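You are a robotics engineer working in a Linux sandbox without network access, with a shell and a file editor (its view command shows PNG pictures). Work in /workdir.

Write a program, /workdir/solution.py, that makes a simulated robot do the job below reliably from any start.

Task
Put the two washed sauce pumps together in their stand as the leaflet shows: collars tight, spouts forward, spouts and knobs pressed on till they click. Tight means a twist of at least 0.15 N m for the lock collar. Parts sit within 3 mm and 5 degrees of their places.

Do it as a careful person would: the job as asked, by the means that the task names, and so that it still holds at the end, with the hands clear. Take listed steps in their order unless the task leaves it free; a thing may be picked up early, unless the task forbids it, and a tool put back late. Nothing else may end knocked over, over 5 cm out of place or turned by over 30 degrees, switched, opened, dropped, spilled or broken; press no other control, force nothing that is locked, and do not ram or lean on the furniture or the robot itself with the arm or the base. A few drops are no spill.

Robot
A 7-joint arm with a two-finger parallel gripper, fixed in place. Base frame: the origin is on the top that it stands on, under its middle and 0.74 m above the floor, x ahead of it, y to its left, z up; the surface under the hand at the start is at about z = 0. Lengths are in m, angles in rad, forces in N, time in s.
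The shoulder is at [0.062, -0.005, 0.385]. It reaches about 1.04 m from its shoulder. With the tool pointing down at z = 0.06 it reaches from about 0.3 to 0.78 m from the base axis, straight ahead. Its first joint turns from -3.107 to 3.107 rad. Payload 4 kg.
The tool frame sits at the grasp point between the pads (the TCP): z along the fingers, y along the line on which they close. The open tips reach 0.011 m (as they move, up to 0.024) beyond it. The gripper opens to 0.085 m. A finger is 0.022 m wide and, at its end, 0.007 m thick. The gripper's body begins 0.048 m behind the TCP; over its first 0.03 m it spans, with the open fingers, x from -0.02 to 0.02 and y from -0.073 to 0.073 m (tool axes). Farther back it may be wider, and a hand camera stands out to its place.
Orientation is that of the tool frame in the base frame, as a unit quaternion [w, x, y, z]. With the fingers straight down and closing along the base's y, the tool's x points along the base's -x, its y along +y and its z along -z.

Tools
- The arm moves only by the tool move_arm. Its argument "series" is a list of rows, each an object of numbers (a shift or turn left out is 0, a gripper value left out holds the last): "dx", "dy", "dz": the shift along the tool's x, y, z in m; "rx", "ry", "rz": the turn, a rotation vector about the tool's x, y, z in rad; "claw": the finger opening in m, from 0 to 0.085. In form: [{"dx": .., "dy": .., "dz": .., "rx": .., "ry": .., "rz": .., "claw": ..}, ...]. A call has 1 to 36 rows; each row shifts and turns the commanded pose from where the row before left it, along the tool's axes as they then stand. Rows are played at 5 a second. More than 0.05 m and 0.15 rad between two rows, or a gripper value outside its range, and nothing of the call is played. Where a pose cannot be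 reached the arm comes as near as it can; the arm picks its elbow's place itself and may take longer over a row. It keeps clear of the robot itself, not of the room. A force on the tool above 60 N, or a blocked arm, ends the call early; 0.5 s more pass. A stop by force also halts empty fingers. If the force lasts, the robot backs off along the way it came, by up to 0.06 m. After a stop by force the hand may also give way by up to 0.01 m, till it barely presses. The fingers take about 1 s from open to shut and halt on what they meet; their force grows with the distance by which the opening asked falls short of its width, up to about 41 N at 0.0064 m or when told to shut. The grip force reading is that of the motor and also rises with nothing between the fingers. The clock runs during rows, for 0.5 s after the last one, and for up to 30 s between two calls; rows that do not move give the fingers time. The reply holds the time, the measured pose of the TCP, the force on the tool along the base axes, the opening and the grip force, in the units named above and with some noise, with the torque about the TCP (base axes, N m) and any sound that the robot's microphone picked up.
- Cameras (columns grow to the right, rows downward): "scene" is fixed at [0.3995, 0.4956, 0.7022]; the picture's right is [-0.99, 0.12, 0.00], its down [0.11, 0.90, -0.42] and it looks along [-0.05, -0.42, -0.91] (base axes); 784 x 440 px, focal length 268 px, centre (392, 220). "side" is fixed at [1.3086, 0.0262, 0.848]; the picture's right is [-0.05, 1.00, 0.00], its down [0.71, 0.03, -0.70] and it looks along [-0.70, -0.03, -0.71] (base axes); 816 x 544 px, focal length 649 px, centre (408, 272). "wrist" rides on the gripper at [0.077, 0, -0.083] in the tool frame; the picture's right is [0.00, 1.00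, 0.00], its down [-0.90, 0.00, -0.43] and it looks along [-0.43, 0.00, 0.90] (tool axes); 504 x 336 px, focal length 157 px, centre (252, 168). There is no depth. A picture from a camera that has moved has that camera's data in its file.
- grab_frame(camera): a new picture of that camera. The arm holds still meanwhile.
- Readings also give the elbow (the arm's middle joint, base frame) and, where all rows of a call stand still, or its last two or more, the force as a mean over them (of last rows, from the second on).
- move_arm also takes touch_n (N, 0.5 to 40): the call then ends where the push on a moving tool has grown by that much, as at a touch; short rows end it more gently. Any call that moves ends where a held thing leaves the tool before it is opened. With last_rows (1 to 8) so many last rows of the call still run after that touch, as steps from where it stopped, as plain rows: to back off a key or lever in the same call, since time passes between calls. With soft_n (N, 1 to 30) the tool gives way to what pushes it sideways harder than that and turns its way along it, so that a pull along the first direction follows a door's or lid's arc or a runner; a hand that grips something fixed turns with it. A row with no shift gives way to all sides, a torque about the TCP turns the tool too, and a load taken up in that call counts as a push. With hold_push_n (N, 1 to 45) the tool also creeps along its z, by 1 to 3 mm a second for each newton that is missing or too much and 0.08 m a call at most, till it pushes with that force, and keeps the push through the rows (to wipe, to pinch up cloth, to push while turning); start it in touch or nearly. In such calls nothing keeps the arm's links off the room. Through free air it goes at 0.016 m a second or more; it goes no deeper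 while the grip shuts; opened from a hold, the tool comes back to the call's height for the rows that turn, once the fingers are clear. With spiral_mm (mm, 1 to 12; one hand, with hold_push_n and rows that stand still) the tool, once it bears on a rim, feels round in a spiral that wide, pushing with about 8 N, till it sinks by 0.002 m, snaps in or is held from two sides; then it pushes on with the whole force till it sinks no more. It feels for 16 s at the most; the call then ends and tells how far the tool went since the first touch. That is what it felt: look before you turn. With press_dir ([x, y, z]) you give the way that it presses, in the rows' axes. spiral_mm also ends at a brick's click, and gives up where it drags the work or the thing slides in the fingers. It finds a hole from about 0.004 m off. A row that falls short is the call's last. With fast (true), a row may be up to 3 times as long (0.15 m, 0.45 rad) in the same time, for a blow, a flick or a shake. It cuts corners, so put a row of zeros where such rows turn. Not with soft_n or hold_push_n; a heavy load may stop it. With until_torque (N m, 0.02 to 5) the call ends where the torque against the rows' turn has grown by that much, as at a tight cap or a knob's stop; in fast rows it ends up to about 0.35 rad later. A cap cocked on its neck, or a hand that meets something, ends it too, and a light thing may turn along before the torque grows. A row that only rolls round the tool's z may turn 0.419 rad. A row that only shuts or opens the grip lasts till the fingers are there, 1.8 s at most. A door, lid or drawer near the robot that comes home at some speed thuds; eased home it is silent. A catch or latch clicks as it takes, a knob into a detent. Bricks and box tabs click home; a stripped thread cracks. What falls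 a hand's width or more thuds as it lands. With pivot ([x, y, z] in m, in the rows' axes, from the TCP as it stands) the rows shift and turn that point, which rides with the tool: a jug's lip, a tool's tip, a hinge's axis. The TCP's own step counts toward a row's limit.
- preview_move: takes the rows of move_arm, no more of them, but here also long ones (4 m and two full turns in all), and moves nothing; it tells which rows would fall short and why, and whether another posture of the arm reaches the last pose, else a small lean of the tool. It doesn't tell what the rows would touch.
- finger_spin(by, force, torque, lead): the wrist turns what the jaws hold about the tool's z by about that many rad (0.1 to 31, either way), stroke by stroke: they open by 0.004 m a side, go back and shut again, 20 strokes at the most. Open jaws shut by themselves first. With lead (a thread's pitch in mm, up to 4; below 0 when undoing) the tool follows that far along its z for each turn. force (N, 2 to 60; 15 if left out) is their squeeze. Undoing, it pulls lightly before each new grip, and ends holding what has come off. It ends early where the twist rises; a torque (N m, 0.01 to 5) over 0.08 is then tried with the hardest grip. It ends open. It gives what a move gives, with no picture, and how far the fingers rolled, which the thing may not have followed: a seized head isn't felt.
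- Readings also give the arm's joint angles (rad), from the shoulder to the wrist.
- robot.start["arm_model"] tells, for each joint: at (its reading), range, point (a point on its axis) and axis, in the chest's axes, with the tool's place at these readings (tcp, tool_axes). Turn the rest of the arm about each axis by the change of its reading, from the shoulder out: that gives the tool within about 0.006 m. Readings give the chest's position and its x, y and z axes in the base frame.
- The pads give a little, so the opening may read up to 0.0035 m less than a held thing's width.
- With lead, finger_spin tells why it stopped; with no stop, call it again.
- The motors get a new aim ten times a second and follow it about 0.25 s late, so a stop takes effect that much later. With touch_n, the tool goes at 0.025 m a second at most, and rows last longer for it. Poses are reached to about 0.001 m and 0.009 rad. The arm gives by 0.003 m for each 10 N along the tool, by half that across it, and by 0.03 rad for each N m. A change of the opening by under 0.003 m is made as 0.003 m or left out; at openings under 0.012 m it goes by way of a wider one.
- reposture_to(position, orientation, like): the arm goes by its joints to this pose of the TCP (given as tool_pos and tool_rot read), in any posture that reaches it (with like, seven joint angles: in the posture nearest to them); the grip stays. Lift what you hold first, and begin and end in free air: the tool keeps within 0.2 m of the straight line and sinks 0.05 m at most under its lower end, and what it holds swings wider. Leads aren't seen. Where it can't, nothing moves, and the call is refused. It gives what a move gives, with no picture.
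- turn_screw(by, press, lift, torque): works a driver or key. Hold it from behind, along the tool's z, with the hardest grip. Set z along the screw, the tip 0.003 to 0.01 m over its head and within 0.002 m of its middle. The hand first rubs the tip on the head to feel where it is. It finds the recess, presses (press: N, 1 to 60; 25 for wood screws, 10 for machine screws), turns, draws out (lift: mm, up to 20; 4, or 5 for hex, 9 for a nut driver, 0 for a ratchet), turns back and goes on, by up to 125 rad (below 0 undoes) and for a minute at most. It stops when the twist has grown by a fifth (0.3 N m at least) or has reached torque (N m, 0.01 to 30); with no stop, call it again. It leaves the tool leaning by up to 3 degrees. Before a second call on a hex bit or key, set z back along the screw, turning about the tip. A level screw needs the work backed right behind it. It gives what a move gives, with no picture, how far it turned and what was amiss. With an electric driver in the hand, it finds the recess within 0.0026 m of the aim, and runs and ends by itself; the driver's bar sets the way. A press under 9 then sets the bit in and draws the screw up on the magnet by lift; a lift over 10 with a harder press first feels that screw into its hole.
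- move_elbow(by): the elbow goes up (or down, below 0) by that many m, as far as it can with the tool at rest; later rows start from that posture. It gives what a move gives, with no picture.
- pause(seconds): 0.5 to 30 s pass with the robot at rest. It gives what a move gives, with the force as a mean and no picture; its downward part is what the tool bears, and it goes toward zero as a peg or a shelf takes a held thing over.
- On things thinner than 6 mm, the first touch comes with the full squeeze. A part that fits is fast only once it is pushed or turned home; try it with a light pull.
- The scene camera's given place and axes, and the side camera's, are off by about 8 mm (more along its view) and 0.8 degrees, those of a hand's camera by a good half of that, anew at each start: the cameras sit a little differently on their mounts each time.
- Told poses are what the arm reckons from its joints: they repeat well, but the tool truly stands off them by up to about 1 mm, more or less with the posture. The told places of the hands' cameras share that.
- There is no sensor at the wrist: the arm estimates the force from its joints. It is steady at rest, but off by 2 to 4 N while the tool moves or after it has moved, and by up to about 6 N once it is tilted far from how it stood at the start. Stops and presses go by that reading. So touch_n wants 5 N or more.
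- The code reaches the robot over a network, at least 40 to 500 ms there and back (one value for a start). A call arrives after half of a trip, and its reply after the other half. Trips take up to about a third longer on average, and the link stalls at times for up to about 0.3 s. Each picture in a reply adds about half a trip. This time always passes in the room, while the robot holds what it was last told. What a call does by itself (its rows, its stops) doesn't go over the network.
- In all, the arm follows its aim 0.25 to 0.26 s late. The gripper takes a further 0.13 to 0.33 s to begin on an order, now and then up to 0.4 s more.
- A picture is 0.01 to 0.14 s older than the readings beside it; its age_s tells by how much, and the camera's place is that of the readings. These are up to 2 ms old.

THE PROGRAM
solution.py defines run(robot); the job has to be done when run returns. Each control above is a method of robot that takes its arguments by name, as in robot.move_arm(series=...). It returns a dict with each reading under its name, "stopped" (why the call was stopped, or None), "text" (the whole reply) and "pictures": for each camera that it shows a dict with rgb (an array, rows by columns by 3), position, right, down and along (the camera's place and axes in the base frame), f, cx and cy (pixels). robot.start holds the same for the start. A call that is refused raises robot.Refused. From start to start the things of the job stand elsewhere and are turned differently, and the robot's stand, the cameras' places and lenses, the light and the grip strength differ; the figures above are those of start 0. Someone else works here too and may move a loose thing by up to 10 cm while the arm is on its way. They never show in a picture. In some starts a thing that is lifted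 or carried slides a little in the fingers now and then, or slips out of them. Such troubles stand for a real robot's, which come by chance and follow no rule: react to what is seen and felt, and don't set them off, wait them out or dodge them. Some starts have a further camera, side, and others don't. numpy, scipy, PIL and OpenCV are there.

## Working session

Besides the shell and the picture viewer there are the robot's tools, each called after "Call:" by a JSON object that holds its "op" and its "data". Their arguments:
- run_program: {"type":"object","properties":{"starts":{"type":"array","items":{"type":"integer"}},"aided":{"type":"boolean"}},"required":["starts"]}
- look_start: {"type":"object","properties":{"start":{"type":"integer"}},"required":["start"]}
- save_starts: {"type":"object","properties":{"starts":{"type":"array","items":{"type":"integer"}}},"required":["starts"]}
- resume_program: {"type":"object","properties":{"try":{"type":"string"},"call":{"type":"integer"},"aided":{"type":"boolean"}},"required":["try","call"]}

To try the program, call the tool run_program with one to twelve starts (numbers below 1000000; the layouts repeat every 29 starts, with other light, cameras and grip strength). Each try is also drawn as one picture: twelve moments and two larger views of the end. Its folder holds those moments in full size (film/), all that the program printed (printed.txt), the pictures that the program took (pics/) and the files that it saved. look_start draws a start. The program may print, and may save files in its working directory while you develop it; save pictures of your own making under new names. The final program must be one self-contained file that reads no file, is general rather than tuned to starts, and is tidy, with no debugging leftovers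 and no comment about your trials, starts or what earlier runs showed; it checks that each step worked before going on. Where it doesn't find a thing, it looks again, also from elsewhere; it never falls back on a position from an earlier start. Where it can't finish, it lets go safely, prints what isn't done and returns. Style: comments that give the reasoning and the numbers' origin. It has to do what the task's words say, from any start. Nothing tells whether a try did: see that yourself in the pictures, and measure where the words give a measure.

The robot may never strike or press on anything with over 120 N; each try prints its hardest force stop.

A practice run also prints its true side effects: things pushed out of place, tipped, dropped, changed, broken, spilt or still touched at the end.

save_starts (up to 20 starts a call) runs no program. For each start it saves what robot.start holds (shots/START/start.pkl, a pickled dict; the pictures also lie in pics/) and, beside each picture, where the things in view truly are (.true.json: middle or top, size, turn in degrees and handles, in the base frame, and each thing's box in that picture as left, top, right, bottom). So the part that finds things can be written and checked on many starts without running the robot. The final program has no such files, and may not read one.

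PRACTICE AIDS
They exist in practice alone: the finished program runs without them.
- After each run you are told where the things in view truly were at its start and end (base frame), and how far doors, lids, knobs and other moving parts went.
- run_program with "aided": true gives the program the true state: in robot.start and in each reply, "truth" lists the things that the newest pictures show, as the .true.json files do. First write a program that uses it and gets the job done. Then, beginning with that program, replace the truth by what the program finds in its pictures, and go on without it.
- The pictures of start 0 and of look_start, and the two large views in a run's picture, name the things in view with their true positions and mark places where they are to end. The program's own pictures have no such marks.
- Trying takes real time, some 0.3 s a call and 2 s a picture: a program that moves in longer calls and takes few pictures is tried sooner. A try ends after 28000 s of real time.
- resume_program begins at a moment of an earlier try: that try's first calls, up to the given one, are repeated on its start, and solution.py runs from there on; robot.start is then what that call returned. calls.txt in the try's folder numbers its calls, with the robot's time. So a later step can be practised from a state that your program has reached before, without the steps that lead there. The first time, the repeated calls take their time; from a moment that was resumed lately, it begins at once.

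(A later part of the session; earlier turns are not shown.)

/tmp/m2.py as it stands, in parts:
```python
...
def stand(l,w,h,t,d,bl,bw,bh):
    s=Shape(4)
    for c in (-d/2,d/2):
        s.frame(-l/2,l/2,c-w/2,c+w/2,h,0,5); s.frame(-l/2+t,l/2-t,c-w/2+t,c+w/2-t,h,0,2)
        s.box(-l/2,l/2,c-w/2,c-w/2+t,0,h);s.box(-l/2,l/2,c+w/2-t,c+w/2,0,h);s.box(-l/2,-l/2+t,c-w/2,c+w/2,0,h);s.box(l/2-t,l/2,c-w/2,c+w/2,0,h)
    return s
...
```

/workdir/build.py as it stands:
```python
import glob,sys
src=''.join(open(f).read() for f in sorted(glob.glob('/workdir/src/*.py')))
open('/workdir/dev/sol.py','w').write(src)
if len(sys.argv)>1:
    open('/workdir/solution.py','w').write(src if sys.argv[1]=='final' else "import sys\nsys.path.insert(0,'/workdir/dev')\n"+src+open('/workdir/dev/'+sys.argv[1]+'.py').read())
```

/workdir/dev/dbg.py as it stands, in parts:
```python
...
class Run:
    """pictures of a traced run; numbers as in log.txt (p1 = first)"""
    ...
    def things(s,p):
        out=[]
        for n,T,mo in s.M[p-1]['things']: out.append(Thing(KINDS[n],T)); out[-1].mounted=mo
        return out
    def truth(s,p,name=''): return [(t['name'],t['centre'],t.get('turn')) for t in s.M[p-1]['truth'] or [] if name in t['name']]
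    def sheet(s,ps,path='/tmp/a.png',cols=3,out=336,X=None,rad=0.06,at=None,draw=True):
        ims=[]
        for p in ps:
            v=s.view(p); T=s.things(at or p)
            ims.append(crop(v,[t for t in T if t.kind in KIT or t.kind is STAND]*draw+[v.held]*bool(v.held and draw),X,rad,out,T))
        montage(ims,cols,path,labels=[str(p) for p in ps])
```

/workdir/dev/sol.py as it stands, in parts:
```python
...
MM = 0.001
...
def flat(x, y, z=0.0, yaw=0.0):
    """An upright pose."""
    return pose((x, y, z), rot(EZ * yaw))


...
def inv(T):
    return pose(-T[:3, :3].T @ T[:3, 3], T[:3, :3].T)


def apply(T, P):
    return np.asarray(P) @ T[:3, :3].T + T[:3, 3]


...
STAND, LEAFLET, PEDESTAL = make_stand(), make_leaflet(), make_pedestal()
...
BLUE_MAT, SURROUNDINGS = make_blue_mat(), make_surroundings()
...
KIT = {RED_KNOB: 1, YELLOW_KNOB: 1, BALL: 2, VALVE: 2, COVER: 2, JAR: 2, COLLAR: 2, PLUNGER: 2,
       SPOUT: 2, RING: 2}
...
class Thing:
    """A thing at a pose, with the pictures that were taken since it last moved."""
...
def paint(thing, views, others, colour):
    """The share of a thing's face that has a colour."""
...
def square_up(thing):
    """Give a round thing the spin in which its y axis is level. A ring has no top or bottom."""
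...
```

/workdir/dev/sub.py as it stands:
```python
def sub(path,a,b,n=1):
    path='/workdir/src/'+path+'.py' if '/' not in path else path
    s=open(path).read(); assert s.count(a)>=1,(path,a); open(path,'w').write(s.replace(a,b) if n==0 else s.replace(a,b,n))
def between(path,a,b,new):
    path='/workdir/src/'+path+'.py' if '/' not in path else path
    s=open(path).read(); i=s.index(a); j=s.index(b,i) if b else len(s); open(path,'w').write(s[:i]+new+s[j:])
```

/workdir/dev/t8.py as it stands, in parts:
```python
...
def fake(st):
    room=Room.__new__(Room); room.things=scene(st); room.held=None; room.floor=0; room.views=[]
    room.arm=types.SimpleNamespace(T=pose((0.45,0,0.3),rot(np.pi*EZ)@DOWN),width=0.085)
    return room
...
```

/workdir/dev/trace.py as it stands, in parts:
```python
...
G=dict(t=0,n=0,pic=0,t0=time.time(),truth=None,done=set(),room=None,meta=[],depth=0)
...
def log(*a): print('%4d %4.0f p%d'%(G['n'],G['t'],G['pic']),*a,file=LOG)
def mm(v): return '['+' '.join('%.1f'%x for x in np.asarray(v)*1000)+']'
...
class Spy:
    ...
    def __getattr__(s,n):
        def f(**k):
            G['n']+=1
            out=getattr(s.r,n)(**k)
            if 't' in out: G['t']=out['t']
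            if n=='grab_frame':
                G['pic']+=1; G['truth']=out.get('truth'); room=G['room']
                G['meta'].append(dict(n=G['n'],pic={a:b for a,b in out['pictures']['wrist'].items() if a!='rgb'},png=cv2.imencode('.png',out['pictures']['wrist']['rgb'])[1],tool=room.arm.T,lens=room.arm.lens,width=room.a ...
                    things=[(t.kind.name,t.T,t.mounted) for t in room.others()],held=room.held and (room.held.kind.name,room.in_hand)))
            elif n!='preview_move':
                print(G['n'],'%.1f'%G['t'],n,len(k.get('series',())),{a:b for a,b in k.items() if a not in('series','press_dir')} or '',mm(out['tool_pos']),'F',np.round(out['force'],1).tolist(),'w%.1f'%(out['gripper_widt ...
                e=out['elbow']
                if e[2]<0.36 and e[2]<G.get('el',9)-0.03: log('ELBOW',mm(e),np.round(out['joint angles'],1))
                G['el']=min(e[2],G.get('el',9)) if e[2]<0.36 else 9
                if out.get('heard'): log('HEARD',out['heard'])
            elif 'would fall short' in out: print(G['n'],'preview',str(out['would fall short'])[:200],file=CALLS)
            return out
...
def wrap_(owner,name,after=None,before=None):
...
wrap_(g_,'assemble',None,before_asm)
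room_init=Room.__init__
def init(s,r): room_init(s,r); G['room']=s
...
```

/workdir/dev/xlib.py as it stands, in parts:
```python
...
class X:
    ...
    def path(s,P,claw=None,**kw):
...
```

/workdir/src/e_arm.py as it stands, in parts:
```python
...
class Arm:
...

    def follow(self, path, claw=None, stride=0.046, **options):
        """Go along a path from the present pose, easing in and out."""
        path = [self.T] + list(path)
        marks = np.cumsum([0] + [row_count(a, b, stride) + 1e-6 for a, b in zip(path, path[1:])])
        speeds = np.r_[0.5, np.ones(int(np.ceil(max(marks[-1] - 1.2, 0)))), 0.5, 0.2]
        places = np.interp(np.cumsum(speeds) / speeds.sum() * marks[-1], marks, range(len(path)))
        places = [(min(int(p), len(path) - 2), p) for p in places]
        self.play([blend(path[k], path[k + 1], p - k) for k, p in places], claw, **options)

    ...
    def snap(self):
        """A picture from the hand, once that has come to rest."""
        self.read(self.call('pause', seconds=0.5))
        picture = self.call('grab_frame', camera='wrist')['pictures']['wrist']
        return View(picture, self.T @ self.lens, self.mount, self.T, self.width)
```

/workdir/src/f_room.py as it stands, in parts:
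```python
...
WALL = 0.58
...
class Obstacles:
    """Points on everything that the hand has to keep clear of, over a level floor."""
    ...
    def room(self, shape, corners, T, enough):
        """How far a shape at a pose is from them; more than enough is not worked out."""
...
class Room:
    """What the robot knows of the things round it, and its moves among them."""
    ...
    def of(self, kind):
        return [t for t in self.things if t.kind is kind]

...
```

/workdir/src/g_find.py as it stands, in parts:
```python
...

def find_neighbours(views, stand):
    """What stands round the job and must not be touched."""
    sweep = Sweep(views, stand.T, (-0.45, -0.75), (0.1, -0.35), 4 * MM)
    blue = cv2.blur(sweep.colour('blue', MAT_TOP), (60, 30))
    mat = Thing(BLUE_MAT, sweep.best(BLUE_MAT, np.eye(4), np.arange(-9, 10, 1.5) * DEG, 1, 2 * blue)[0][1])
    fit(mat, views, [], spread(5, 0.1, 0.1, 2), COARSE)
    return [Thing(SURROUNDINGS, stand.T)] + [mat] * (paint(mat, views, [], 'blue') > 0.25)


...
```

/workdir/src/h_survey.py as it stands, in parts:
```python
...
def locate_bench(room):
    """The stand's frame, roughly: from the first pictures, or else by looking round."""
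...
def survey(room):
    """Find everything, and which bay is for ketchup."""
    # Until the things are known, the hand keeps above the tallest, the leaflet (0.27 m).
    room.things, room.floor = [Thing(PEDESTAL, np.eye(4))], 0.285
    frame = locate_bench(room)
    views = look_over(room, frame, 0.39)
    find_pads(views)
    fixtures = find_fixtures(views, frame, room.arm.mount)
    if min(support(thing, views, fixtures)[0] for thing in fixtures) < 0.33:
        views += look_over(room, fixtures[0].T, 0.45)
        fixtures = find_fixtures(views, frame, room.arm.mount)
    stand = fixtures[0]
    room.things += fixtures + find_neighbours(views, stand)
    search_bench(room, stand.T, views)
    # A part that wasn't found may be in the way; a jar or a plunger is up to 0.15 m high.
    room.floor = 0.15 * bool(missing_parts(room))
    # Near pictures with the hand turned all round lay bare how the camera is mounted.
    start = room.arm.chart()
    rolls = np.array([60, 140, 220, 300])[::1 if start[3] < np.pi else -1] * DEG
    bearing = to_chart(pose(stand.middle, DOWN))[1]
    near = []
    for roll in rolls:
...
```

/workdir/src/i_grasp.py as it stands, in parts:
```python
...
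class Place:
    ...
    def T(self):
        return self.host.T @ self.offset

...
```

```bash
cd /workdir && python3 - <<'E'
import sys; sys.path.insert(0,'/workdir/dev')
from sub import sub,between
sub('src/g_find.py','''def find_neighbours(views, stand):
    """What stands round the job and must not be touched."""''','''def find_blue_mat(views, stand):
    """The nearest thing of the job next door, in a list; an empty one if it isn't there."""''')
sub('src/g_find.py',"    return [Thing(SURROUNDINGS, stand.T)] + [mat] * (paint(mat, views, [], 'blue') > 0.25)","    return [mat] * (paint(mat, views, [], 'blue') > 0.25)")
sub('src/h_survey.py','''    frame = locate_bench(room)
''','''    frame = locate_bench(room)
    surroundings = Thing(SURROUNDINGS, frame)
    room.things.append(surroundings)
''')
sub('src/h_survey.py','''    room.things += fixtures + find_neighbours(views, stand)
''','''    surroundings.T = stand.T
    room.things += fixtures + find_blue_mat(views, stand)
''')
sub('src/e_arm.py',"def follow(self, path, claw=None, stride=0.046, **options):","def follow(self, path, claw=None, stride=0.046):")
sub('src/e_arm.py',"for k, p in places], claw, **options)","for k, p in places], claw)")
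E
python3 build.py; cat dev/t8.py dev/t20.py; grep -n "cover" runs/029_start157/log.txt | head -20
```

```text
from dbg import *
import time,sys,types
def fake(st):
    room=Room.__new__(Room); room.things=scene(st); room.held=None; room.floor=0; room.views=[]
    room.arm=types.SimpleNamespace(T=pose((0.45,0,0.3),rot(np.pi*EZ)@DOWN),width=0.085)
    return room
def lean(T): return np.arccos(np.clip(-T[2,2],-1,1))/DEG+.5
def desc(p,kind): 
    h=[h is p.hold for h in kind.holds].index(True)
    return '%.1f h%d %d/%d g%d/%d'%(p.cost-p.place.onward,h,lean(p.tool),lean(p.place.T@inv(p.part)@p.tool),round((p.opening-p.hold[2])*500),round((p.release-p.hold[2])*500))
if __name__=='__main__':
  for st in map(int,sys.argv[1:]):
    room=fake(st); stand=room.things[0]; out=[]
    for t in list(room.things):
        if t.kind in KIT: square_up(t)
        if t.kind is VALVE and any(o.kind is VALVE and norm(o.middle-t.middle)<0.013 for o in room.things[:room.things.index(t)]): room.things.remove(t)
        if t.kind is COLLAR and t.T[2,2]<0: t.T=turned(COLLAR,t.T,rot(np.pi*EX))
    pumps=[Pump(room,stand,-0.0488,RED_KNOB),Pump(room,stand,0.0488,YELLOW_KNOB)]; T0=time.time()
    import sol
    def fake_move(room,thing,rests):
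        p=next(sure_plans(room,thing,rests),None)
        out.append('  aside %s %s'%(thing.kind.name,p and (p.place.host.kind.name,int(tilt_of(p.place.T)/DEG),desc(p,thing.kind))))
        if p: thing.T=p.place.T
        return bool(p)
    sol.move_aside=fake_move; clear_round_stand(room,pumps)
    for kind0 in (JAR,COVER,BALL,PLUNGER,COLLAR,RING,None,VALVE,SPOUT):
        for pump in pumps:
            kind=kind0 or pump.knob; place=pump.place(kind)
            if not room.loose(kind): out.append('no '+kind.name); continue
            thing=min(room.loose(kind),key=lambda t:norm(t.middle-place.T[:3,3])); t0=time.time(); where=np.round(apply(inv(stand.T),thing.middle)[:2]*100).astype(int)
            o=' %s %s t%d'%(kind.name,where,tilt_of(thing.T)/DEG)
            for n in range(5):
                p=next(pump.ways(thing,place),None)
                if p is None:
                    o+=' NONE'
                    try: make_room(room,thing); continue
                    except Trouble: n=9; break
                o+=' -> %s %s'%(p.place.host.kind.name[:3]+'%d'%(tilt_of(p.place.T)/DEG+.5) if p.place.onward else '',desc(p,kind)); thing.T=p.place.T
                if not p.place.onward: break
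            if n or p.cost>6: out.append(o+' %.0fs'%(time.time()-t0))
            thing.T=place.T; pump.accept(thing,place.offset if kind is not BALL else flat(-0.017,0,0.004))
    print(st,'%.0fs'%(time.time()-T0),'\n   '.join(out),flush=True)
from t8 import *
import sol
# routes with loads on cached scenes, with the neighbours as obstacles
for st in map(int,sys.argv[1:]):
    room=fake(st); stand=room.things[0]
    room.things+=[Thing(SURROUNDINGS,stand.T),Thing(BLUE_MAT,stand.T@flat(-0.178,-0.539))]
    for t in list(room.things):
        if t.kind in KIT: square_up(t)
        if t.kind is VALVE and any(o.kind is VALVE and norm(o.middle-t.middle)<0.013 for o in room.things[:room.things.index(t)]): room.things.remove(t)
        if t.kind is COLLAR and t.T[2,2]<0: t.T=turned(COLLAR,t.T,rot(np.pi*EX))
    pumps=[Pump(room,stand,-0.0488,RED_KNOB),Pump(room,stand,0.0488,YELLOW_KNOB)]; T0=time.time(); out=[]
    def carry(thing,p):
        room.held,room.in_hand=thing,inv(p.tool)@p.part; room.arm.width=p.hold[2]
        t0=time.time(); goal=aiming_pose(room,p.place); w=route(to_chart(shifted(p.tool,EZ*LIFT)),goal,room.obstacles(),p.hold[2],room.load()); room.held=None
        if w is None: return ' NOWAY'
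        z=[apply(T@room.in_hand,thing.kind.points)[:,2].min() for T in w]; bad=sum(not np.isfinite(strain(T)) for T in w)
        return ' n%d %s%s'%(len(w),[int(100*z[int(k)]) for k in np.linspace(0,len(z)-1,6)],' BAD%d'%bad if bad else '')
    def fake_move(room,thing,rests):
        p=next(sure_plans(room,thing,rests),None)
        out.append('  aside %s %s'%(thing.kind.name,p and (p.place.host.kind.name,int(tilt_of(p.place.T)/DEG),desc(p,thing.kind),carry(thing,p))))
        if p: thing.T=p.place.T
        return bool(p)
    sol.move_aside=fake_move; clear_round_stand(room,pumps)
    for kind0 in (JAR,COVER,BALL,PLUNGER,COLLAR,RING,None,VALVE,SPOUT):
        for pump in pumps:
            kind=kind0 or pump.knob; place=pump.place(kind)
            if not room.loose(kind): out.append('no '+kind.name); continue
            thing=min(room.loose(kind),key=lambda t:norm(t.middle-place.T[:3,3])); t0=time.time(); where=np.round(apply(inv(stand.T),thing.middle)[:2]*100).astype(int)
            o=' %s %s t%d'%(kind.name,where,tilt_of(thing.T)/DEG)
            for n in range(5):
                p=next(pump.ways(thing,place),None)
                if p is None:
                    o+=' NONE'
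                    try: make_room(room,thing); continue
                    except Trouble: n=9; break
                o+=' -> %s %s'%(p.place.host.kind.name[:3]+'%d'%(tilt_of(p.place.T)/DEG+.5) if p.place.onward else '',desc(p,kind))+carry(thing,p); thing.T=p.place.T
                if not p.place.onward: break
            if n or p.cost>6 or 'NOWAY' in o or 'BAD' in o or st==7: out.append(o+' %.0fs'%(time.time()-t0))
            thing.T=place.T; pump.accept(thing,place.offset if kind is not BALL else flat(-0.017,0,0.004))
    print(st,'%.0fs'%(time.time()-T0),'\n   '.join(out),flush=True)
23: 169  265 p37 == cover in place red  real 277
24: 177  273 p39  seen cover [676.2 -227.2 62.8] y39 t1.9 err[1.2 -0.2 -0.2] b0.56
26: 187  290 p40  took cover [675.5 -227.5 63.4] y39 t0.7 err[0.5 -0.5 0.4] moved [-0.7 -0.2 0.6] w61.9
28: 190  294 p41  inhand cover [619.0 -72.5 205.4] y45 t1.1 err[0.0 -0.5 0.4] d [-0.6 0.0 -0.0] [-0.1 -1.  -0. ] s0.52
32: 203  313 p43  accept cover [617.9 -71.8 81.2] y45 t0.3 err[-1.1 -0.8 0.2] rel [-0.9 0.7 0.1] 0.3 b0.58
33: 203  313 p43 == cover in place yel  real 314
34: 211  326 p45  seen cover [596.2 -428.1 24.9] y122 t80.7 err[0.2 -1.1 -0.1] b0.44
37: 221  343 p47  seen cover [596.0 -428.2 23.8] y123 t80.5 err[-0.0 -1.2 -1.2] b0.50
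40: 231  358 p49  seen cover [595.8 -428.1 23.9] y123 t80.4 err[-0.2 -1.1 -1.1] b0.50
43: 241  372 p51  seen cover [595.8 -428.3 24.2] y123 t80.2 err[-0.2 -1.3 -0.8] b0.50
46: 251  387 p53  seen cover [595.7 -428.3 24.4] y123 t80.5 err[-0.3 -1.3 -0.6] b0.51
49: 261  400 p55  seen cover [595.8 -428.3 24.6] y123 t80.2 err[-0.2 -1.3 -0.4] b0.50
```

```bash
cd /workdir/dev && python3 - <<'E'
from sub import sub
sub('t20.py','''for st in map(int,sys.argv[1:]):
    room=fake(st); stand=room.things[0]
    room.things+=[Thing(SURROUNDINGS,stand.T),Thing(BLUE_MAT,stand.T@flat(-0.178,-0.539))]
''','''for st in sys.argv[1:]:
    if '_' in st:
        room=fake(0); room.things=Run(st).things(int([l for l in open(Run(st).dir+'/log.txt') if 'survey' in l][0].split()[2][1:])+1); stand=room.of(STAND)[0]
    else:
        st=int(st); room=fake(st); stand=room.things[0]
        room.things+=[Thing(SURROUNDINGS,stand.T),Thing(BLUE_MAT,stand.T@flat(-0.178,-0.539))]
''')
sub('t20.py',"        if t.kind in KIT: square_up(t)","        if t.kind in KIT and st in range(99): square_up(t)")
E
(timeout 550 python3 t20.py 029_start157 029_start155 029_start156 029_start158 0 1 2 3 > /tmp/o1.txt 2>&1 &  timeout 550 python3 t20.py 4 5 6 8 9 10 23 11 > /tmp/o2.txt 2>&1; wait); cut -c1-200 /tmp/o1.txt /tmp/o2.txt
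```

```text
Traceback (most recent call last):
  File "/workdir/dev/t20.py", line 4, in <module>
    for st in map(int,sys.argv[1:]):
              ~~~^^^^^^^^^^^^^^^^^^
ValueError: invalid literal for int() with base 10: '029_start157'
4 26s  ring [-9 33] t0 ->  6.3 h0 45/45 g11/6 n70 [5, 8, 8, 11, 17, 22] 2s
    valve [16 37] t89 -> par0 8.0 h0 60/30 g11/6 n28 [4, 4, 4, 3, 3, 4] ->  2.5 h0 0/0 g11/6 n25 [5, 5, 5, 11, 14, 16] 7s
    spout [ 4 46] t103 -> cov0 9.0 h1 44/60 g11/6 n42 [4, 2, 3, 5, 13, 17] ->  0.5 h0 15/15 g11/6 n15 [16, 21, 21, 21, 21, 17] 4s
5 41s  jar [  9 -31] t1 ->  5.2 h1 16/15 g11/6 n27 [5, 13, 14, 14, 14, 8] BAD1 0s
    cover [  3 -44] t0 ->  11.4 h1 45/45 g7/6 n38 [4, 6, 7, 11, 16, 15] BAD1 4s
     aside plunger ('stand', 0, '0.0 h0 2/0 g11/6', ' n24 [5, 5, 5, 5, 5, 3]')
    ball [-13  22] t0 NONE ->  1.0 h0 0/0 g11/6 n29 [5, 13, 17, 17, 17, 17] 7s
    valve [-21  38] t0 -> par0 1.8 h0 30/30 g11/6 n14 [4, 4, 4, 4, 4, 4] ->  2.5 h0 0/0 g11/6 n25 [5, 5, 6, 11, 14, 16] 7s
    spout [15  6] t107 -> par108 3.1 h1 3/3 g11/6 n22 [4, 4, 4, 4, 4, 4] -> cov0 8.5 h1 48/60 g11/6 n39 [5, 3, 3, 13, 15, 17] ->  0.1 h0 0/0 g11/6 n13 [16, 21, 21, 21, 21, 17] 9s
    spout [14 48] t105 -> cov0 9.3 h1 48/60 g11/6 n34 [4, 3, 3, 8, 15, 17] ->  0.5 h0 15/15 g11/6 n15 [16, 21, 21, 21, 21, 17] 4s
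6 30s   aside valve ('parts mat', 90, '0.8 h0 0/0 g11/6', ' n33 [4, 7, 7, 7, 7, 4]')
    valve [ 3 18] t90 -> jar90 1.8 h0 0/15 g11/6 n40 [5, 9, 12, 12, 12, 4] -> par0 6.4 h0 60/30 g11/6 n43 [5, 10, 14, 16, 16, 4] ->  2.5 h0 0/0 g11/6 n25 [5, 5, 6, 11, 14, 16] 12s
    spout [10 43] t103 -> cov0 9.7 h1 43/60 g11/6 n37 [4, 3, 3, 6, 15, 17] ->  0.1 h0 0/0 g11/6 n13 [16, 21, 21, 21, 21, 17] 4s
8 42s  cover [-18 -40] t84 -> jar0 8.5 h1 29/60 g4/3 n79 [3, 3, 3, 2, 5, 4] ->  0.1 h0 0/0 g11/6 n29 [5, 5, 8, 15, 15, 15] 5s
    valve [14 40] t2 -> par0 1.7 h0 29/30 g11/6 n17 [4, 4, 4, 4, 4, 4] ->  2.5 h0 0/0 g11/6 n27 [5, 5, 11, 15, 15, 16] 8s
   no valve
    spout [-7 40] t106 -> jar108 3.4 h1 14/15 g11/6 n47 [4, 4, 4, 4, 4, 4] -> par0 10.7 h1 63/45 g11/6 n59 [5, 14, 15, 15, 16, 5] ->  0.0 h0 0/0 g11/6 n33 [5, 5, 5, 15, 15, 17] 12s
    spout [ 3 43] t106 -> jar108 3.6 h1 18/18 g11/6 n47 [4, 4, 4, 10, 10, 4] -> par0 8.8 h1 48/60 g11/6 n57 [5, 5, 9, 12, 12, 5] ->  0.5 h0 0/0 g11/6 n35 [5, 5, 5, 9, 15, 17] 11s
9 21s  jar [  5 -42] t0 -> jar0 10.8 h2 60/60 g11/6 n34 [4, 3, 3, 3, 3, 4] ->  2.4 h6 30/30 g11/6 n30 [5, 6, 12, 13, 14, 8] 3s
    spout [-13  43] t110 -> cov0 9.8 h1 36/75 g11/6 n42 [4, 4, 5, 12, 22, 17] ->  0.0 h0 0/0 g11/6 n7 [16, 16, 16, 16, 17, 17] 5s
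10 16s  ring [-16  14] t89 ->  6.3 h0 30/60 g11/6 n57 [4, 5, 10, 17, 22, 22] 2s
   no valve
    spout [-11  43] t107 -> cov0 10.3 h1 35/75 g11/6 n45 [4, 10, 10, 10, 14, 17] ->  0.1 h0 0/0 g11/6 n13 [16, 21, 21, 21, 21, 17] 5s
23 46s  valve [13 41] t0 -> jar0 1.9 h0 30/30 g11/6 n34 [4, 4, 4, 4, 4, 4] ->  2.5 h0 0/0 g11/6 n28 [5, 5, 8, 12, 14, 16] 12s
    spout [-3 48] t105 -> jar108 4.1 h1 22/18 g11/6 n47 [4, 4, 7, 8, 8, 4] -> par0 8.8 h1 48/60 g11/6 n100 [5, 4, 13, 16, 17, 5] ->  0.0 h0 0/0 g11/6 n34 [5, 5, 6, 16, 21, 17] 12s
    spout [12 49] t107 -> jar108 8.4 h1 35/30 g4/6 n48 [4, 4, 5, 16, 17, 4] -> par0 8.8 h1 48/60 g11/6 n109 [5, 5, 19, 21, 21, 5] ->  0.0 h0 0/0 g11/6 n27 [5, 5, 5, 10, 15, 17] 13s
11 31s  cover [ 15 -36] t0 ->  10.0 h1 45/45 g7/6 n42 [5, 6, 8, 13, 16, 15] 5s
    spout [-5 36] t104 -> par108 3.1 h1 10/3 g11/6 n18 [4, 4, 4, 4, 4, 4] -> cov0 8.7 h1 48/60 g11/6 n39 [5, 3, 4, 13, 15, 17] ->  0.1 h0 0/0 g11/6 n13 [16, 21, 21, 21, 21, 17] 9s
    spout [-29  24] t106 -> cov0 9.2 h1 48/60 g11/6 n37 [4, 3, 6, 19, 24, 17] ->  0.5 h0 15/15 g11/6 n15 [16, 21, 21, 21, 21, 17] 5sTraceback (most recent call last):
  File "<stdin>", line 2, in <module>
  File "/workdir/dev/sub.py", line 3, in sub
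    s=open(path).read(); assert s.count(a)>=1,(path,a); open(path,'w').write(s.replace(a,b) if n==0 else s.replace(a,b,n))
      ~~~~^^^^^^
FileNotFoundError: [Errno 2] No such file or directory: '/workdir/src/t20.py.py'
```

```bash
cd /workdir/dev && python3 - <<'E'
from sub import sub
f='/workdir/dev/t20.py'
sub(f,'''for st in map(int,sys.argv[1:]):
    room=fake(st); stand=room.things[0]
    room.things+=[Thing(SURROUNDINGS,stand.T),Thing(BLUE_MAT,stand.T@flat(-0.178,-0.539))]
''','''for st in sys.argv[1:]:
    if '_' in st:
        room=fake(0); room.things=Run(st).things(int([l for l in open(Run(st).dir+'/log.txt') if 'survey' in l][0].split()[2][1:])+1); stand=room.of(STAND)[0]
    else:
        st=int(st); room=fake(st); stand=room.things[0]
        room.things+=[Thing(SURROUNDINGS,stand.T),Thing(BLUE_MAT,stand.T@flat(-0.178,-0.539))]
''')
sub(f,"        if t.kind in KIT: square_up(t)","        if t.kind in KIT and st in range(99): square_up(t)")
E
timeout 550 python3 t20.py 029_start157 029_start155 2>&1 | cut -c1-220
```

```text
029_start157 40s  cover [-27 -28] t81 -> sta0 6.5 h1 22/60 g7/6 n72 [4, 17, 16, 13, 10, 3] ->  0.1 h0 0/0 g11/6 n37 [4, 4, 6, 6, 11, 15] 6s
    valve [ 3 12] t89 -> par90 1.7 h0 15/15 g11/6 n32 [4, 4, 4, 4, 4, 4] -> par0 8.0 h0 60/30 g11/6 n30 [5, 4, 4, 4, 4, 4] ->  2.5 h0 0/0 g11/6 n31 [5, 5, 5, 14, 15, 16] 11s
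    spout [-18  27] t107 -> par108 3.7 h1 18/18 g11/6 n33 [4, 4, 5, 5, 5, 4] -> cov0 11.0 h1 50/60 g7/6 n45 [5, 6, 12, 20, 23, 17] ->  0.0 h0 0/0 g11/6 n9 [16, 16, 16, 16, 17, 17] 11s
029_start155 18s  ring [-16  14] t89 ->  6.3 h0 30/60 g11/6 n57 [4, 5, 10, 17, 21, 22] 2s
    spout [-10  44] t107 -> cov0 10.0 h1 36/75 g11/6 n47 [4, 10, 10, 10, 15, 17] ->  0.1 h0 0/0 g11/6 n13 [16, 21, 21, 21, 21, 17] 4s
```

```bash
cd /workdir && grep -n -A22 "== spout forward" runs/029_start146/log.txt | cut -c1-150 | grep -v " way" | head -60
```

```text
195: 748 1094 p127 == spout forward and pressed on red  real 1166
196- 750 1098 p127  plan 0.2 w11 lean 0/0 open 33/23 -> cover
197- 758 1112 p127 HEARD snap
198- 770 1125 p129  measured cover [581.6 -35.4 81.1] y46 t0.5 err[-0.4 0.6 0.1] off[0.5 1.4]
199- 770 1125 p129  accept spout [620.2 6.7 151.2] y50 t0.4 err[-1.8 0.7 -0.8] rel [0.8 -0.1 -0.2] 3.8 b0.49
200- 770 1125 p129 RECOVER the spout is not forward and clicked on
201- 772 1132 p129  plan 0.4 w11 lean 0/0 open 33/23 -> cover
202- 789 1153 p131  measured cover [580.9 -35.2 81.2] y45 t0.4 err[-1.1 -0.2 0.2] off[0.2 2.1]
203- 789 1153 p131  accept spout [621.2 6.1 151.2] y46 t0.8 err[-0.8 0.1 -0.8] rel [1.3 -0.3 -0.2] 0.4 b0.55
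204- 789 1153 p131 == spout in place yel  real 1260
205- 797 1162 p133  seen spout [243.4 314.5 13.1] y39 t107.7 b0.54
206- 799 1173 p133  plan 14.6 w30 lean 50/60 open 52/42 -> cover rest t0
207- 802 1177 p134 ELBOW [417.0 -208.9 306.1] [-0.5  1.8 -1.   2.3  2.1  0.4  0.3]
208- 807 1182 p134  took spout [243.6 314.6 13.1] y38 t107.7 moved [0.2 0.0 0.0] w29.7
210- 810 1189 p135  inhand spout [559.6 51.6 207.0] y-15 t0.5 d [0.4 -0.1 0.0] [ 1.1 -0.5  0.6] s0.68
211- 810 1189 p135  aim mouth [0.2 0.3 21.1] seat [0.2 0.3 0.1]
212- 815 1194 p135  short 0.0 off [-0.2 -0.1]
213- 825 1205 p137  seen spout [561.1 50.5 150.3] y-14 t2.2 b0.56
214- 831 1212 p139  measured cover [513.7 32.0 81.2] y46 t0.3 err[-0.3 0.0 0.2] off[0.3 -0.3]
215- 831 1212 p139  accept spout [562.4 49.7 150.6] y-14 t4.7 rel [-0.0 -1.4 0.5] -60.4 b0.57
216: 831 1212 p139 == spout forward and pressed on yel  real 1315
217- 833 1217 p139  plan 0.7 w11 lean 15/15 open 33/23 -> cover
218- 856 1248 p141  measured cover [513.8 30.2 81.6] y45 t0.2 err[-1.2 -0.8 0.6] off[-0.8 -1.6]
219- 856 1248 p141  accept spout [563.2 51.6 151.7] y-5 t0.9 rel [2.3 -1.4 -0.0] -51.0 b0.48
220- 856 1248 p141 RECOVER the spout is not forward and clicked on
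221- 858 1252 p141  plan 0.5 w11 lean 15/15 open 33/23 -> cover
222- 876 1274 p143  measured cover [513.2 32.5 81.7] y45 t0.2 err[-0.8 -0.5 0.7] off[0.4 0.4]
223- 876 1274 p143  accept spout [560.9 58.1 152.3] y2 t0.9 rel [1.8 0.9 0.3] -43.5 b0.49
224- 876 1274 p143 RECOVER the part slipped out of the fingers
225- 878 1279 p143  plan 0.2 w11 lean 0/0 open 33/23 -> cover
226- 890 1296 p143 HEARD snap
227- 901 1309 p145  measured cover [513.4 33.2 81.6] y45 t0.2 err[-0.6 0.2 0.6] off[1.0 0.8]
228- 901 1309 p145  accept spout [553.4 73.3 151.7] y45 t0.8 rel [0.6 -0.3 -0.4] -0.1 b0.54
229- 901 1309 p145 == centred at the end red  real 1503
230- 903 1314 p145  plan 4.5 w62 lean 45/45 open 84/74 -> cover
231- 918 1334 p147  measured cover [584.5 -34.1 80.7] y45 t0.1 err[1.5 1.9 -0.3] off[4.0 0.5]
232- 920 1340 p147  plan 5.0 w62 lean 45/45 open 84/74 -> cover
233- 937 1364 p149  measured cover [582.2 -37.0 80.4] y45 t0.1 err[1.2 2.0 -0.6] off[0.4 0.0]
234- 937 1364 p149 == centred at the end yel  real 1570
235- 939 1366 p149 end real 1571
```

```bash
cd /workdir && awk '$1>=833 && $1<=897' runs/029_start146/moves.txt | cut -c1-170; sed -n '/^def make_spout/,/^def /p' src/c_models.py
```

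```text
833 1217.1 move_arm 12  [560.6 49.5 239.9] F [-0.4, -1.3, 1.9] w33.3 e0.67   
834 1220.4 move_arm 14 {'touch_n': 11} [546.5 53.7 187.1] F [1.0, -2.9, 2.8] w33.3 e0.65   
835 1221.2 move_arm 1  [547.9 51.8 187.3] F [1.2, -2.5, 2.7] w33.3 e0.65   
836 1221.9 move_arm 1  [546.8 52.5 186.0] F [0.2, -3.3, 2.2] w33.3 e0.65   
837 1222.7 move_arm 1  [546.5 53.3 186.9] F [0.6, -2.9, 1.1] w33.3 e0.65   
838 1224.2 move_arm 1  [546.6 53.2 187.0] F [0.5, -2.9, 1.1] w10.9 e0.65   
839 1227.0 move_arm 10  [544.3 64.6 190.9] F [-4.2, -2.7, 9.3] w13.2 e0.65   
840 1227.7 move_arm 1  [543.1 63.3 189.7] F [-4.5, -3.1, 15.5] w11.5 e0.65   
841 1228.5 move_arm 1  [545.0 63.7 189.4] F [-7.0, -2.5, 20.8] w11.5 e0.65   
842 1229.3 move_arm 1  [544.8 63.6 189.0] F [-5.1, -2.4, 24.0] w11.5 e0.65   
843 1231.7 move_arm 9 {'hold_push_n': 32} [545.2 63.6 184.2] F [-6.9, -1.4, 31.7] w11.2 e0.65   
844 1234.0 move_arm 9 {'hold_push_n': 45} [546.0 63.5 183.7] F [-9.6, -2.8, 44.7] w11.2 e0.65   
845 1235.4 move_arm 4  [546.4 63.5 183.5] F [-11.0, -3.7, 52.1] w11.2 e0.65   
846 1236.1 move_arm 1  [546.4 63.3 183.6] F [-7.7, -2.8, 39.0] w11.2 e0.65   
847 1236.9 move_arm 1  [546.3 63.2 183.6] F [-6.0, -2.2, 33.3] w11.2 e0.65   
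848 1237.6 move_arm 1  [546.3 63.2 183.7] F [-4.6, -2.8, 27.8] w11.2 e0.65   
849 1240.0 move_arm 1  [544.9 60.5 184.0] F [-2.6, -4.7, 1.6] w22.7 e0.65   
850 1241.6 move_arm 5  [553.3 73.0 222.1] F [-0.8, -1.7, 0.2] w22.7 e0.66   
851 1242.7 pause 0 {'seconds': 0.5} [553.1 72.7 222.6] F [-0.5, -1.6, 0.5] w22.7 e0.66   
854 1246.9 move_arm 17  [501.8 83.7 213.8] F [0.2, -2.2, 3.5] w22.7 e0.72   
855 1248.0 pause 0 {'seconds': 0.5} [502.0 83.8 214.3] F [0.2, -2.2, 3.5] w22.7 e0.72   
858 1252.3 move_arm 11  [558.4 51.1 242.6] F [-1.5, -1.0, 1.9] w32.8 e0.66   
859 1255.7 move_arm 14 {'touch_n': 11} [544.0 52.7 189.6] F [0.0, -2.6, 2.9] w32.8 e0.65   
860 1256.4 move_arm 1  [544.0 52.7 189.7] F [-0.1, -1.8, 3.4] w32.8 e0.65   
861 1257.2 move_arm 1  [544.5 51.9 189.6] F [-1.0, -1.6, 2.9] w32.8 e0.65   
862 1257.9 move_arm 1  [544.0 52.6 189.9] F [-1.1, -2.6, 1.8] w32.8 e0.65   
863 1259.3 move_arm 1  [544.0 52.8 189.8] F [-1.0, -2.0, 1.7] w10.9 e0.65   
864 1261.6 move_arm 9  [540.2 57.3 191.0] F [-3.4, -4.2, 6.1] w15.7 e0.65   
865 1262.4 move_arm 1  [541.2 58.3 191.0] F [-6.5, -4.0, 11.1] w15.7 e0.65   
866 1263.1 move_arm 1  [541.8 58.8 191.0] F [-6.5, -3.8, 12.2] w16.0 e0.65   
867 1263.9 move_arm 1  [542.1 59.2 190.9] F [-5.5, -4.4, 13.4] w15.7 e0.65   
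868 1264.9 move_arm 9 {'hold_push_n': 32} [541.1 55.3 185.2] F [-3.1, -3.8, 2.4] w0.0 e0.65  stopped in row 3: the held thing left the tool; the commanded pose is  
869 1266.5 move_arm 1  [540.9 54.8 185.1] F [0.0, -3.9, 1.7] w22.7 e0.65   
870 1268.0 move_arm 5  [552.3 68.5 238.4] F [0.1, -2.2, 0.4] w22.7 e0.67   
871 1269.1 pause 0 {'seconds': 0.5} [552.3 68.3 238.0] F [0.2, -2.2, 0.5] w22.7 e0.67   
874 1273.3 move_arm 17  [502.6 83.3 214.7] F [-0.7, -2.4, 2.9] w22.7 e0.72   
875 1274.4 pause 0 {'seconds': 0.5} [502.6 83.3 215.0] F [-0.7, -2.5, 3.0] w22.7 e0.72   
878 1278.6 move_arm 11  [542.4 55.3 244.7] F [-0.9, -2.1, 1.8] w32.8 e0.72   
879 1281.9 move_arm 14 {'touch_n': 11} [541.7 55.1 190.7] F [0.2, -2.1, 2.1] w32.8 e0.70   
880 1282.7 move_arm 1  [542.5 54.7 190.9] F [-0.8, -0.9, 1.6] w32.8 e0.70   
881 1283.4 move_arm 1  [542.3 56.2 190.0] F [-1.6, -1.3, 1.5] w32.8 e0.70   
882 1284.2 move_arm 1  [541.7 55.3 191.3] F [-0.4, -1.0, 0.7] w32.8 e0.70   
883 1285.5 move_arm 1  [541.6 55.4 191.3] F [-0.5, -0.6, 0.8] w11.2 e0.70   
884 1287.7 move_arm 8  [540.9 59.1 190.9] F [-1.2, -2.3, 4.1] w10.9 e0.69   
885 1288.7 move_arm 1  [540.7 59.4 191.0] F [0.6, -3.9, 3.8] w10.9 e0.69   
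886 1289.4 move_arm 1  [540.5 59.5 190.8] F [0.1, -3.7, 5.7] w10.9 e0.69   
887 1290.2 move_arm 1  [540.5 59.5 190.8] F [0.0, -3.7, 5.8] w10.9 e0.69   
888 1292.5 move_arm 9 {'hold_push_n': 32} [541.9 60.8 188.6] F [-6.3, -4.1, 31.2] w10.9 e0.69   
889 1294.9 move_arm 9 {'hold_push_n': 45} [542.8 61.2 185.0] F [-7.0, -4.3, 45.2] w10.9 e0.69   
890 1296.2 move_arm 4  [541.6 60.1 176.3] F [-6.5, -4.4, 35.4] w10.9 e0.68 snap  
891 1297.0 move_arm 1  [541.5 60.2 176.4] F [-3.2, -4.0, 22.4] w10.9 e0.68   
892 1297.7 move_arm 1  [541.2 60.2 176.5] F [-1.1, -3.6, 14.6] w10.9 e0.68   
893 1298.5 move_arm 1  [540.7 60.2 176.5] F [0.5, -3.4, 8.8] w10.9 e0.68   
894 1300.1 move_arm 1  [540.3 60.0 176.4] F [0.2, -1.9, 2.5] w22.7 e0.68   
895 1301.6 move_arm 5  [539.4 60.1 228.6] F [0.5, -1.7, 0.0] w22.7 e0.70   
896 1302.7 pause 0 {'seconds': 0.5} [539.4 60.2 228.1] F [0.5, -1.7, 0.1] w22.7 e0.70   
def make_spout():
    # It can't stand; it lies on the cup's shoulder and on the tube.
    k = Kind('spout', 2, 1, ((0, 1, 0.326), (0, -1, 0.326)))
    k.drum(0, 15, 0, 26.9)
    k.circle((0, 0, 0), 12.4)
    k.outline((0, 0, 26.9), (0, 0, 33), 15, 6.4)
    k.rod((0, 0, 26.9), (0, 0, 30), 10)
    tube = [(0, 0, 33), (0, 0, 47), (3, 0, 53.3), (9.5, 0, 56), (45, 0, 56), (51.5, 0, 53.3), (58, 0, 41)]
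    for a, b in zip(tube, tube[1:]):
        k.outline(a, b, 5.5, sort=POLISHED)
        k.rod(a, b, 5.5)
    k.weight = np.array([16, 0, 43]) * MM
    # Flat pads on the tube's bend fix its heading; on the cup they do not.
    k.hold((2, 0, 36), (2, 0, 59), 10.8, EY)
    k.hold((0, 0, 3), (0, 0, 26), 30, None, 3.0)
    k.hold((0, 0, 34), (0, 0, 47), 10.8, EX, 4.0)
    for down in k.rests:
        k.hold((12, 0, 56), (32, 0, 56), 10.8, unit(np.cross(down, EX)), 4.0)
    return k.finish(3)


BAY_PITCH = 97.6


def make_stand():
```

```bash
cd /workdir/dev && python3 - <<'E'
from dbg import *
R=Run('029_start146')
R.sheet([138,139,140,141,142,143,144,145],X=(0.545,0.055,0.165),rad=0.07,cols=4,out=380,draw=False)
for p in (139,140,141,142,143,145): print(p,R.truth(p,'spout'), np.round(R.M[p-1]['tool'][:3,:3].T,2).tolist())
E
```

```text
139 [('sauce spout', [0.622, 0.006, 0.152], None)] [[0.46, 0.82, -0.33], [0.86, -0.51, -0.09], [-0.25, -0.24, -0.94]]
140 [('sauce spout', [0.622, 0.006, 0.152], None)] [[0.67, 0.7, -0.27], [0.72, -0.69, 0.01], [-0.18, -0.2, -0.96]]
141 [('sauce spout', [0.622, 0.006, 0.152], None)] [[0.5, -0.81, 0.3], [-0.86, -0.47, 0.17], [-0.0, -0.35, -0.94]]
142 [('sauce spout', [0.622, 0.006, 0.152], None)] [[0.67, 0.69, -0.27], [0.72, -0.7, 0.01], [-0.18, -0.19, -0.96]]
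143 [('sauce spout', [0.622, 0.006, 0.152], None)] [[0.5, -0.82, 0.29], [-0.87, -0.47, 0.17], [-0.0, -0.33, -0.94]]
145 [('sauce spout', [0.622, 0.006, 0.152], None)] [[-0.0, -0.94, 0.34], [-1.0, 0.0, 0.0], [-0.0, -0.34, -0.94]]
```

View /tmp/a.png

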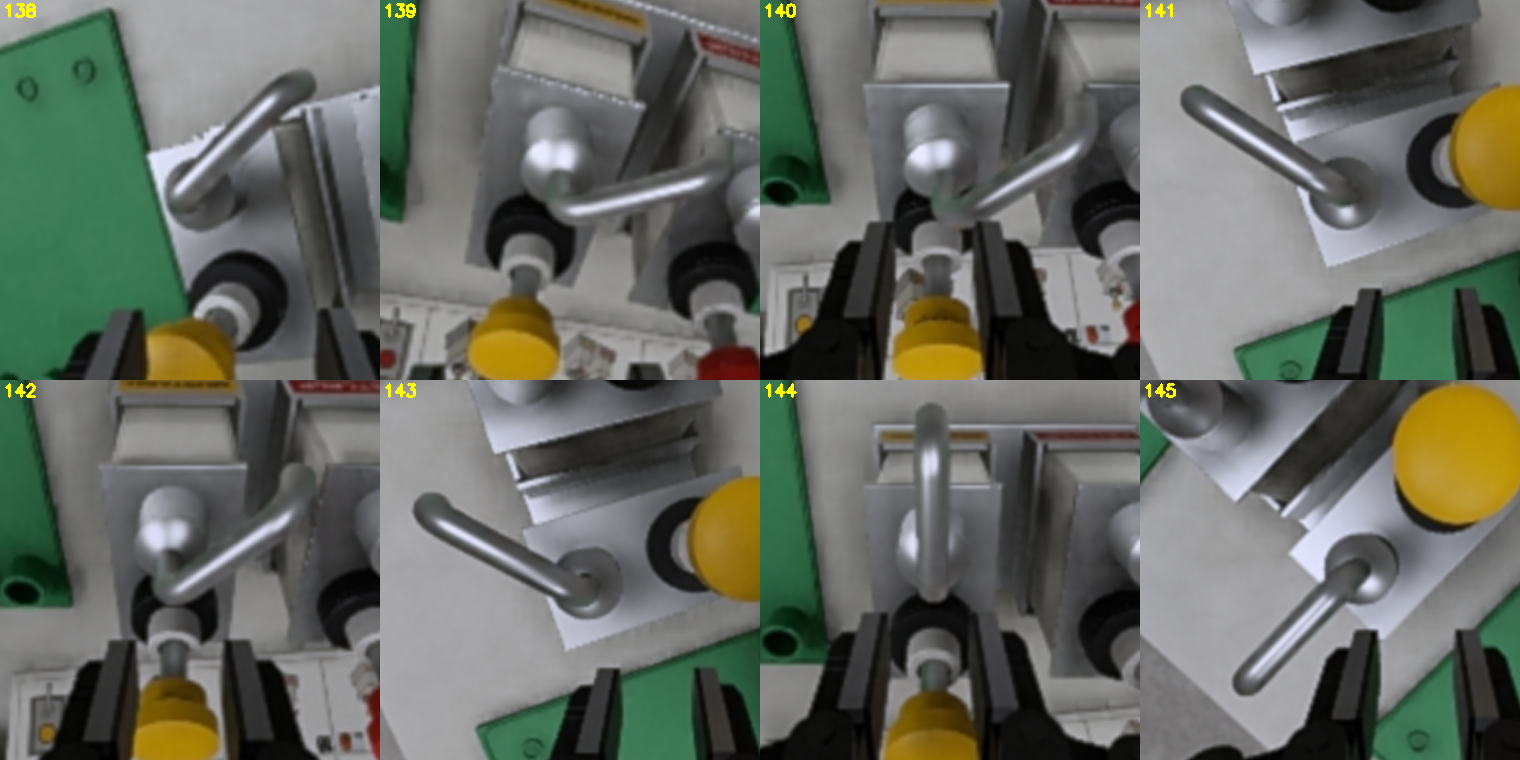

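```bash
cd /workdir && for d in runs/028_* runs/029_start1{55,56,58,80} runs/027_*; do echo "## $d"; awk '/== spout/{on=1} /== centred at/{on=0} on && (/accept spout/||/plan/&&/cover/||/snap/||/RECOV/)' $d/log.txt | sed -E 's/\[[-0-9. ]+\] y[-0-9]+ //; s/err\[[^]]*\]//; s/the spout is not forward and clicked on//' | cut -c1-100; done 2>/dev/null | head -120
```

```text
## runs/028_start145
 731 1391 p119  plan 0.3 w11 lean 2/0 open 33/23 -> cover
 749 1425 p121 HEARD snap
 760 1442 p123  accept spout t2.1  rel [2.6 -0.6 -5.9] -2.4 b0.48
 855 1613 p134  plan 0.5 w11 lean 1/0 open 33/23 -> cover
 871 1646 p136 HEARD snap
 882 1664 p138  accept spout t1.3 rel [0.8 -0.2 0.1] -1.4 b0.51
## runs/028_start151
## runs/028_start154
 726 1209 p122  plan 0.5 w11 lean 1/1 open 33/23 -> cover
 743 1236 p124 HEARD snap
 755 1249 p126  accept spout t2.6 rel [2.0 -0.8 0.0] -0.7 b0.45
 765 1273 p128  plan 14.5 w30 lean 48/61 open 52/42 -> cover rest t1
 800 1323 p135  accept spout t2.0  rel [0.7 -0.6 0.6] -47.1 b0.56
 802 1328 p135  plan 0.3 w11 lean 1/1 open 33/23 -> cover
 826 1365 p137  accept spout t2.0  rel [1.2 0.1 0.7] 4.1 b0.51
 826 1365 p137 RECOVER 
 828 1371 p137  plan 0.3 w11 lean 1/1 open 33/23 -> cover
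 838 1388 p137 HEARD snap
 850 1403 p139  accept spout t1.1  rel [0.5 -0.3 0.0] 1.1 b0.51
## runs/028_start159
 884 1336 p140  plan 13.4 w30 lean 48/60 open 52/42 -> cover rest t0
 929 1393 p147  accept spout t7.6  rel [0.3 -0.8 1.2] -37.6 b0.60
 931 1398 p147  plan 0.1 w11 lean 0/0 open 33/23 -> cover
 954 1427 p149  accept spout t1.4  rel [1.9 -0.1 0.1] -17.2 b0.45
 954 1427 p149 RECOVER 
 956 1431 p149  plan 0.0 w11 lean 0/0 open 33/23 -> cover
 967 1448 p149 HEARD snap
 979 1459 p151  accept spout t0.9  rel [0.7 -0.0 -0.2] -0.0 b0.49
 989 1478 p153  plan 1.9 w11 lean 30/30 open 33/23 -> cover
1006 1503 p155 HEARD snap
1017 1514 p157  accept spout t1.4 rel [0.3 -0.9 -1.7] -0.0 b0.51
## runs/029_start155
 746 1254 p121  plan 0.8 w11 lean 15/15 open 33/23 -> cover
 763 1281 p123 HEARD snap
 774 1295 p125  accept spout t1.8  rel [1.3 -0.9 -0.0] -1.1 b0.55
 784 1317 p127  plan 15.0 w30 lean 36/75 open 52/42 -> cover rest t1
 816 1366 p133  accept spout t2.9 rel [-0.2 -1.0 1.4] -49.9 b0.58
 818 1371 p133  plan 0.5 w11 lean 15/16 open 33/23 -> cover
 825 1384 p133 HEARD snap
 836 1398 p135  accept spout t0.9 rel [0.6 -0.6 -0.1] 1.0 b0.54
## runs/029_start156
 799 1274 p126  plan 13.8 w30 lean 48/60 open 52/42 -> cover rest t0
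 831 1321 p132  accept spout t4.9  rel [0.6 -0.6 1.0] -45.6 b0.61
 833 1326 p132  plan 0.2 w11 lean 0/0 open 33/23 -> cover
 841 1341 p132 HEARD snap
 853 1356 p134  accept spout t0.4  rel [0.6 -0.2 -0.3] 1.8 b0.54
 863 1379 p136  plan 14.9 w30 lean 50/60 open 52/42 -> cover rest t0
 895 1426 p142  accept spout t5.4 rel [0.5 -0.4 1.5] -57.7 b0.59
 897 1431 p142  plan 0.7 w11 lean 15/15 open 33/23 -> cover
 920 1465 p144  accept spout t1.4 rel [-0.2 -1.6 0.4] -56.4 b0.55
 920 1465 p144 RECOVER 
 922 1470 p144  plan 0.6 w11 lean 15/15 open 33/23 -> cover
 945 1504 p146  accept spout t1.6 rel [1.6 -0.5 0.3] -47.7 b0.55
 945 1504 p146 RECOVER 
 947 1508 p146  plan 0.5 w11 lean 15/15 open 33/23 -> cover
 957 1524 p146 HEARD snap
 968 1538 p148  accept spout t0.6 rel [1.5 -0.4 -0.2] -0.4 b0.57
## runs/029_start158
 725 1226 p122  plan 15.1 w30 lean 48/61 open 44/42 -> cover rest t1
 757 1273 p128  accept spout t4.4  rel [0.7 -0.1 1.0] -62.2 b0.58
 759 1279 p128  plan 1.5 w11 lean 15/16 open 33/23 -> cover
 782 1312 p130  accept spout t1.0  rel [-0.9 -1.4 -0.5] -62.7 b0.48
 782 1312 p130 RECOVER 
 784 1317 p130  plan 1.4 w11 lean 15/16 open 33/23 -> cover
 806 1349 p132  accept spout t2.2  rel [1.2 0.1 1.6] -45.8 b0.52
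 806 1349 p132 RECOVER 
 808 1353 p132  plan 0.1 w11 lean 1/1 open 33/23 -> cover
 817 1370 p132 HEARD snap
 828 1385 p134  accept spout t0.5  rel [1.2 0.0 -0.2] 1.5 b0.50
 838 1406 p136  plan 2.0 w11 lean 30/31 open 33/23 -> cover
 856 1435 p138 HEARD snap
 867 1449 p140  accept spout t2.3 rel [1.6 -1.3 -9.4] -0.1 b0.50
## runs/029_start180
 828 1480 p135  plan 0.8 w11 lean 15/16 open 33/23 -> cover
 845 1509 p137 HEARD snap
 856 1524 p139  accept spout t2.0  rel [0.9 -1.0 -0.1] -1.4 b0.59
 866 1549 p141  plan 14.9 w30 lean 33/75 open 52/42 -> cover rest t0
 898 1598 p147  accept spout t4.5 rel [0.5 -1.6 1.0] -47.5 b0.57
 900 1604 p147  plan 0.6 w11 lean 15/15 open 33/23 -> cover
 907 1618 p147 HEARD snap
 918 1634 p149  accept spout t0.8 rel [1.4 -0.6 -0.2] -0.1 b0.61
## runs/027_start118
 723 1062 p117  plan 13.6 w30 lean 49/61 open 52/42 -> cover rest t1
 762 1112 p123  accept spout t2.1  rel [0.5 -0.6 0.8] -42.4 b0.60
 764 1116 p123  plan 0.2 w11 lean 1/1 open 33/23 -> cover
 772 1128 p123 HEARD snap
 783 1138 p125  accept spout t1.0  rel [0.9 -0.1 0.0] -0.1 b0.26
 793 1158 p127  plan 14.1 w30 lean 48/61 open 52/42 -> cover rest t1
 824 1197 p133  accept spout t1.9 rel [0.4 -1.2 1.2] -45.8 b0.58
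 826 1202 p133  plan 0.3 w11 lean 1/1 open 33/23 -> cover
 836 1216 p133 HEARD snap
 847 1228 p135  accept spout t0.5 rel [0.1 -0.4 0.0] 3.0 b0.24
## runs/027_start130
```

```bash
cd /workdir
python3 - <<'E'
import sys; sys.path.insert(0,'/workdir/dev')
from sub import sub
f='/workdir/dev/trace.py'
sub(f,"""'w%.1f'%(out['gripper_width']*1000),'e%.2f'%out['elbow'][2],""","""'M',np.round(out['torque'],2).tolist(),'w%.1f'%(out['gripper_width']*1000),'e',np.round(out['elbow'],2).tolist(),""")
sub(f,"""                if e[2]<0.36 and e[2]<G.get('el',9)-0.03: log('ELBOW',mm(e),np.round(out['joint angles'],1))
                G['el']=min(e[2],G.get('el',9)) if e[2]<0.36 else 9
""","""                room=G['room']; S=room and room.of(SURROUNDINGS)
                if S and (apply(inv(S[0].T),e)[0]<-0.52 or e[2]<0.36) and G['n']>G.get('el',-99)+15: log('ELBOW',mm(apply(inv(S[0].T),e)),np.round(out['joint angles'],1)); G['el']=G['n']
                if n=='move_elbow': log(' raised',mm(np.array(e)-G['e']),'tool',mm(np.array(out['tool_pos'])-room.arm.T[:3,3]))
                G['e']=np.array(e)
""")
sub(f,"room_init=Room.__init__","""def before_press(arm,forces):
    if G['room'].held is None and 5*MM<arm.width<20*MM: arm.snap(); log(' before press w%.1f'%(arm.width*1000))
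wrap_(Arm,'press',None,before_press)
room_init=Room.__init__""")
E
python3 build.py trace; free -m
```

```text
               total        used        free      shared  buff/cache   available
Mem:            3987         376        3462          13         381        3610
Swap:              0           0           0
```

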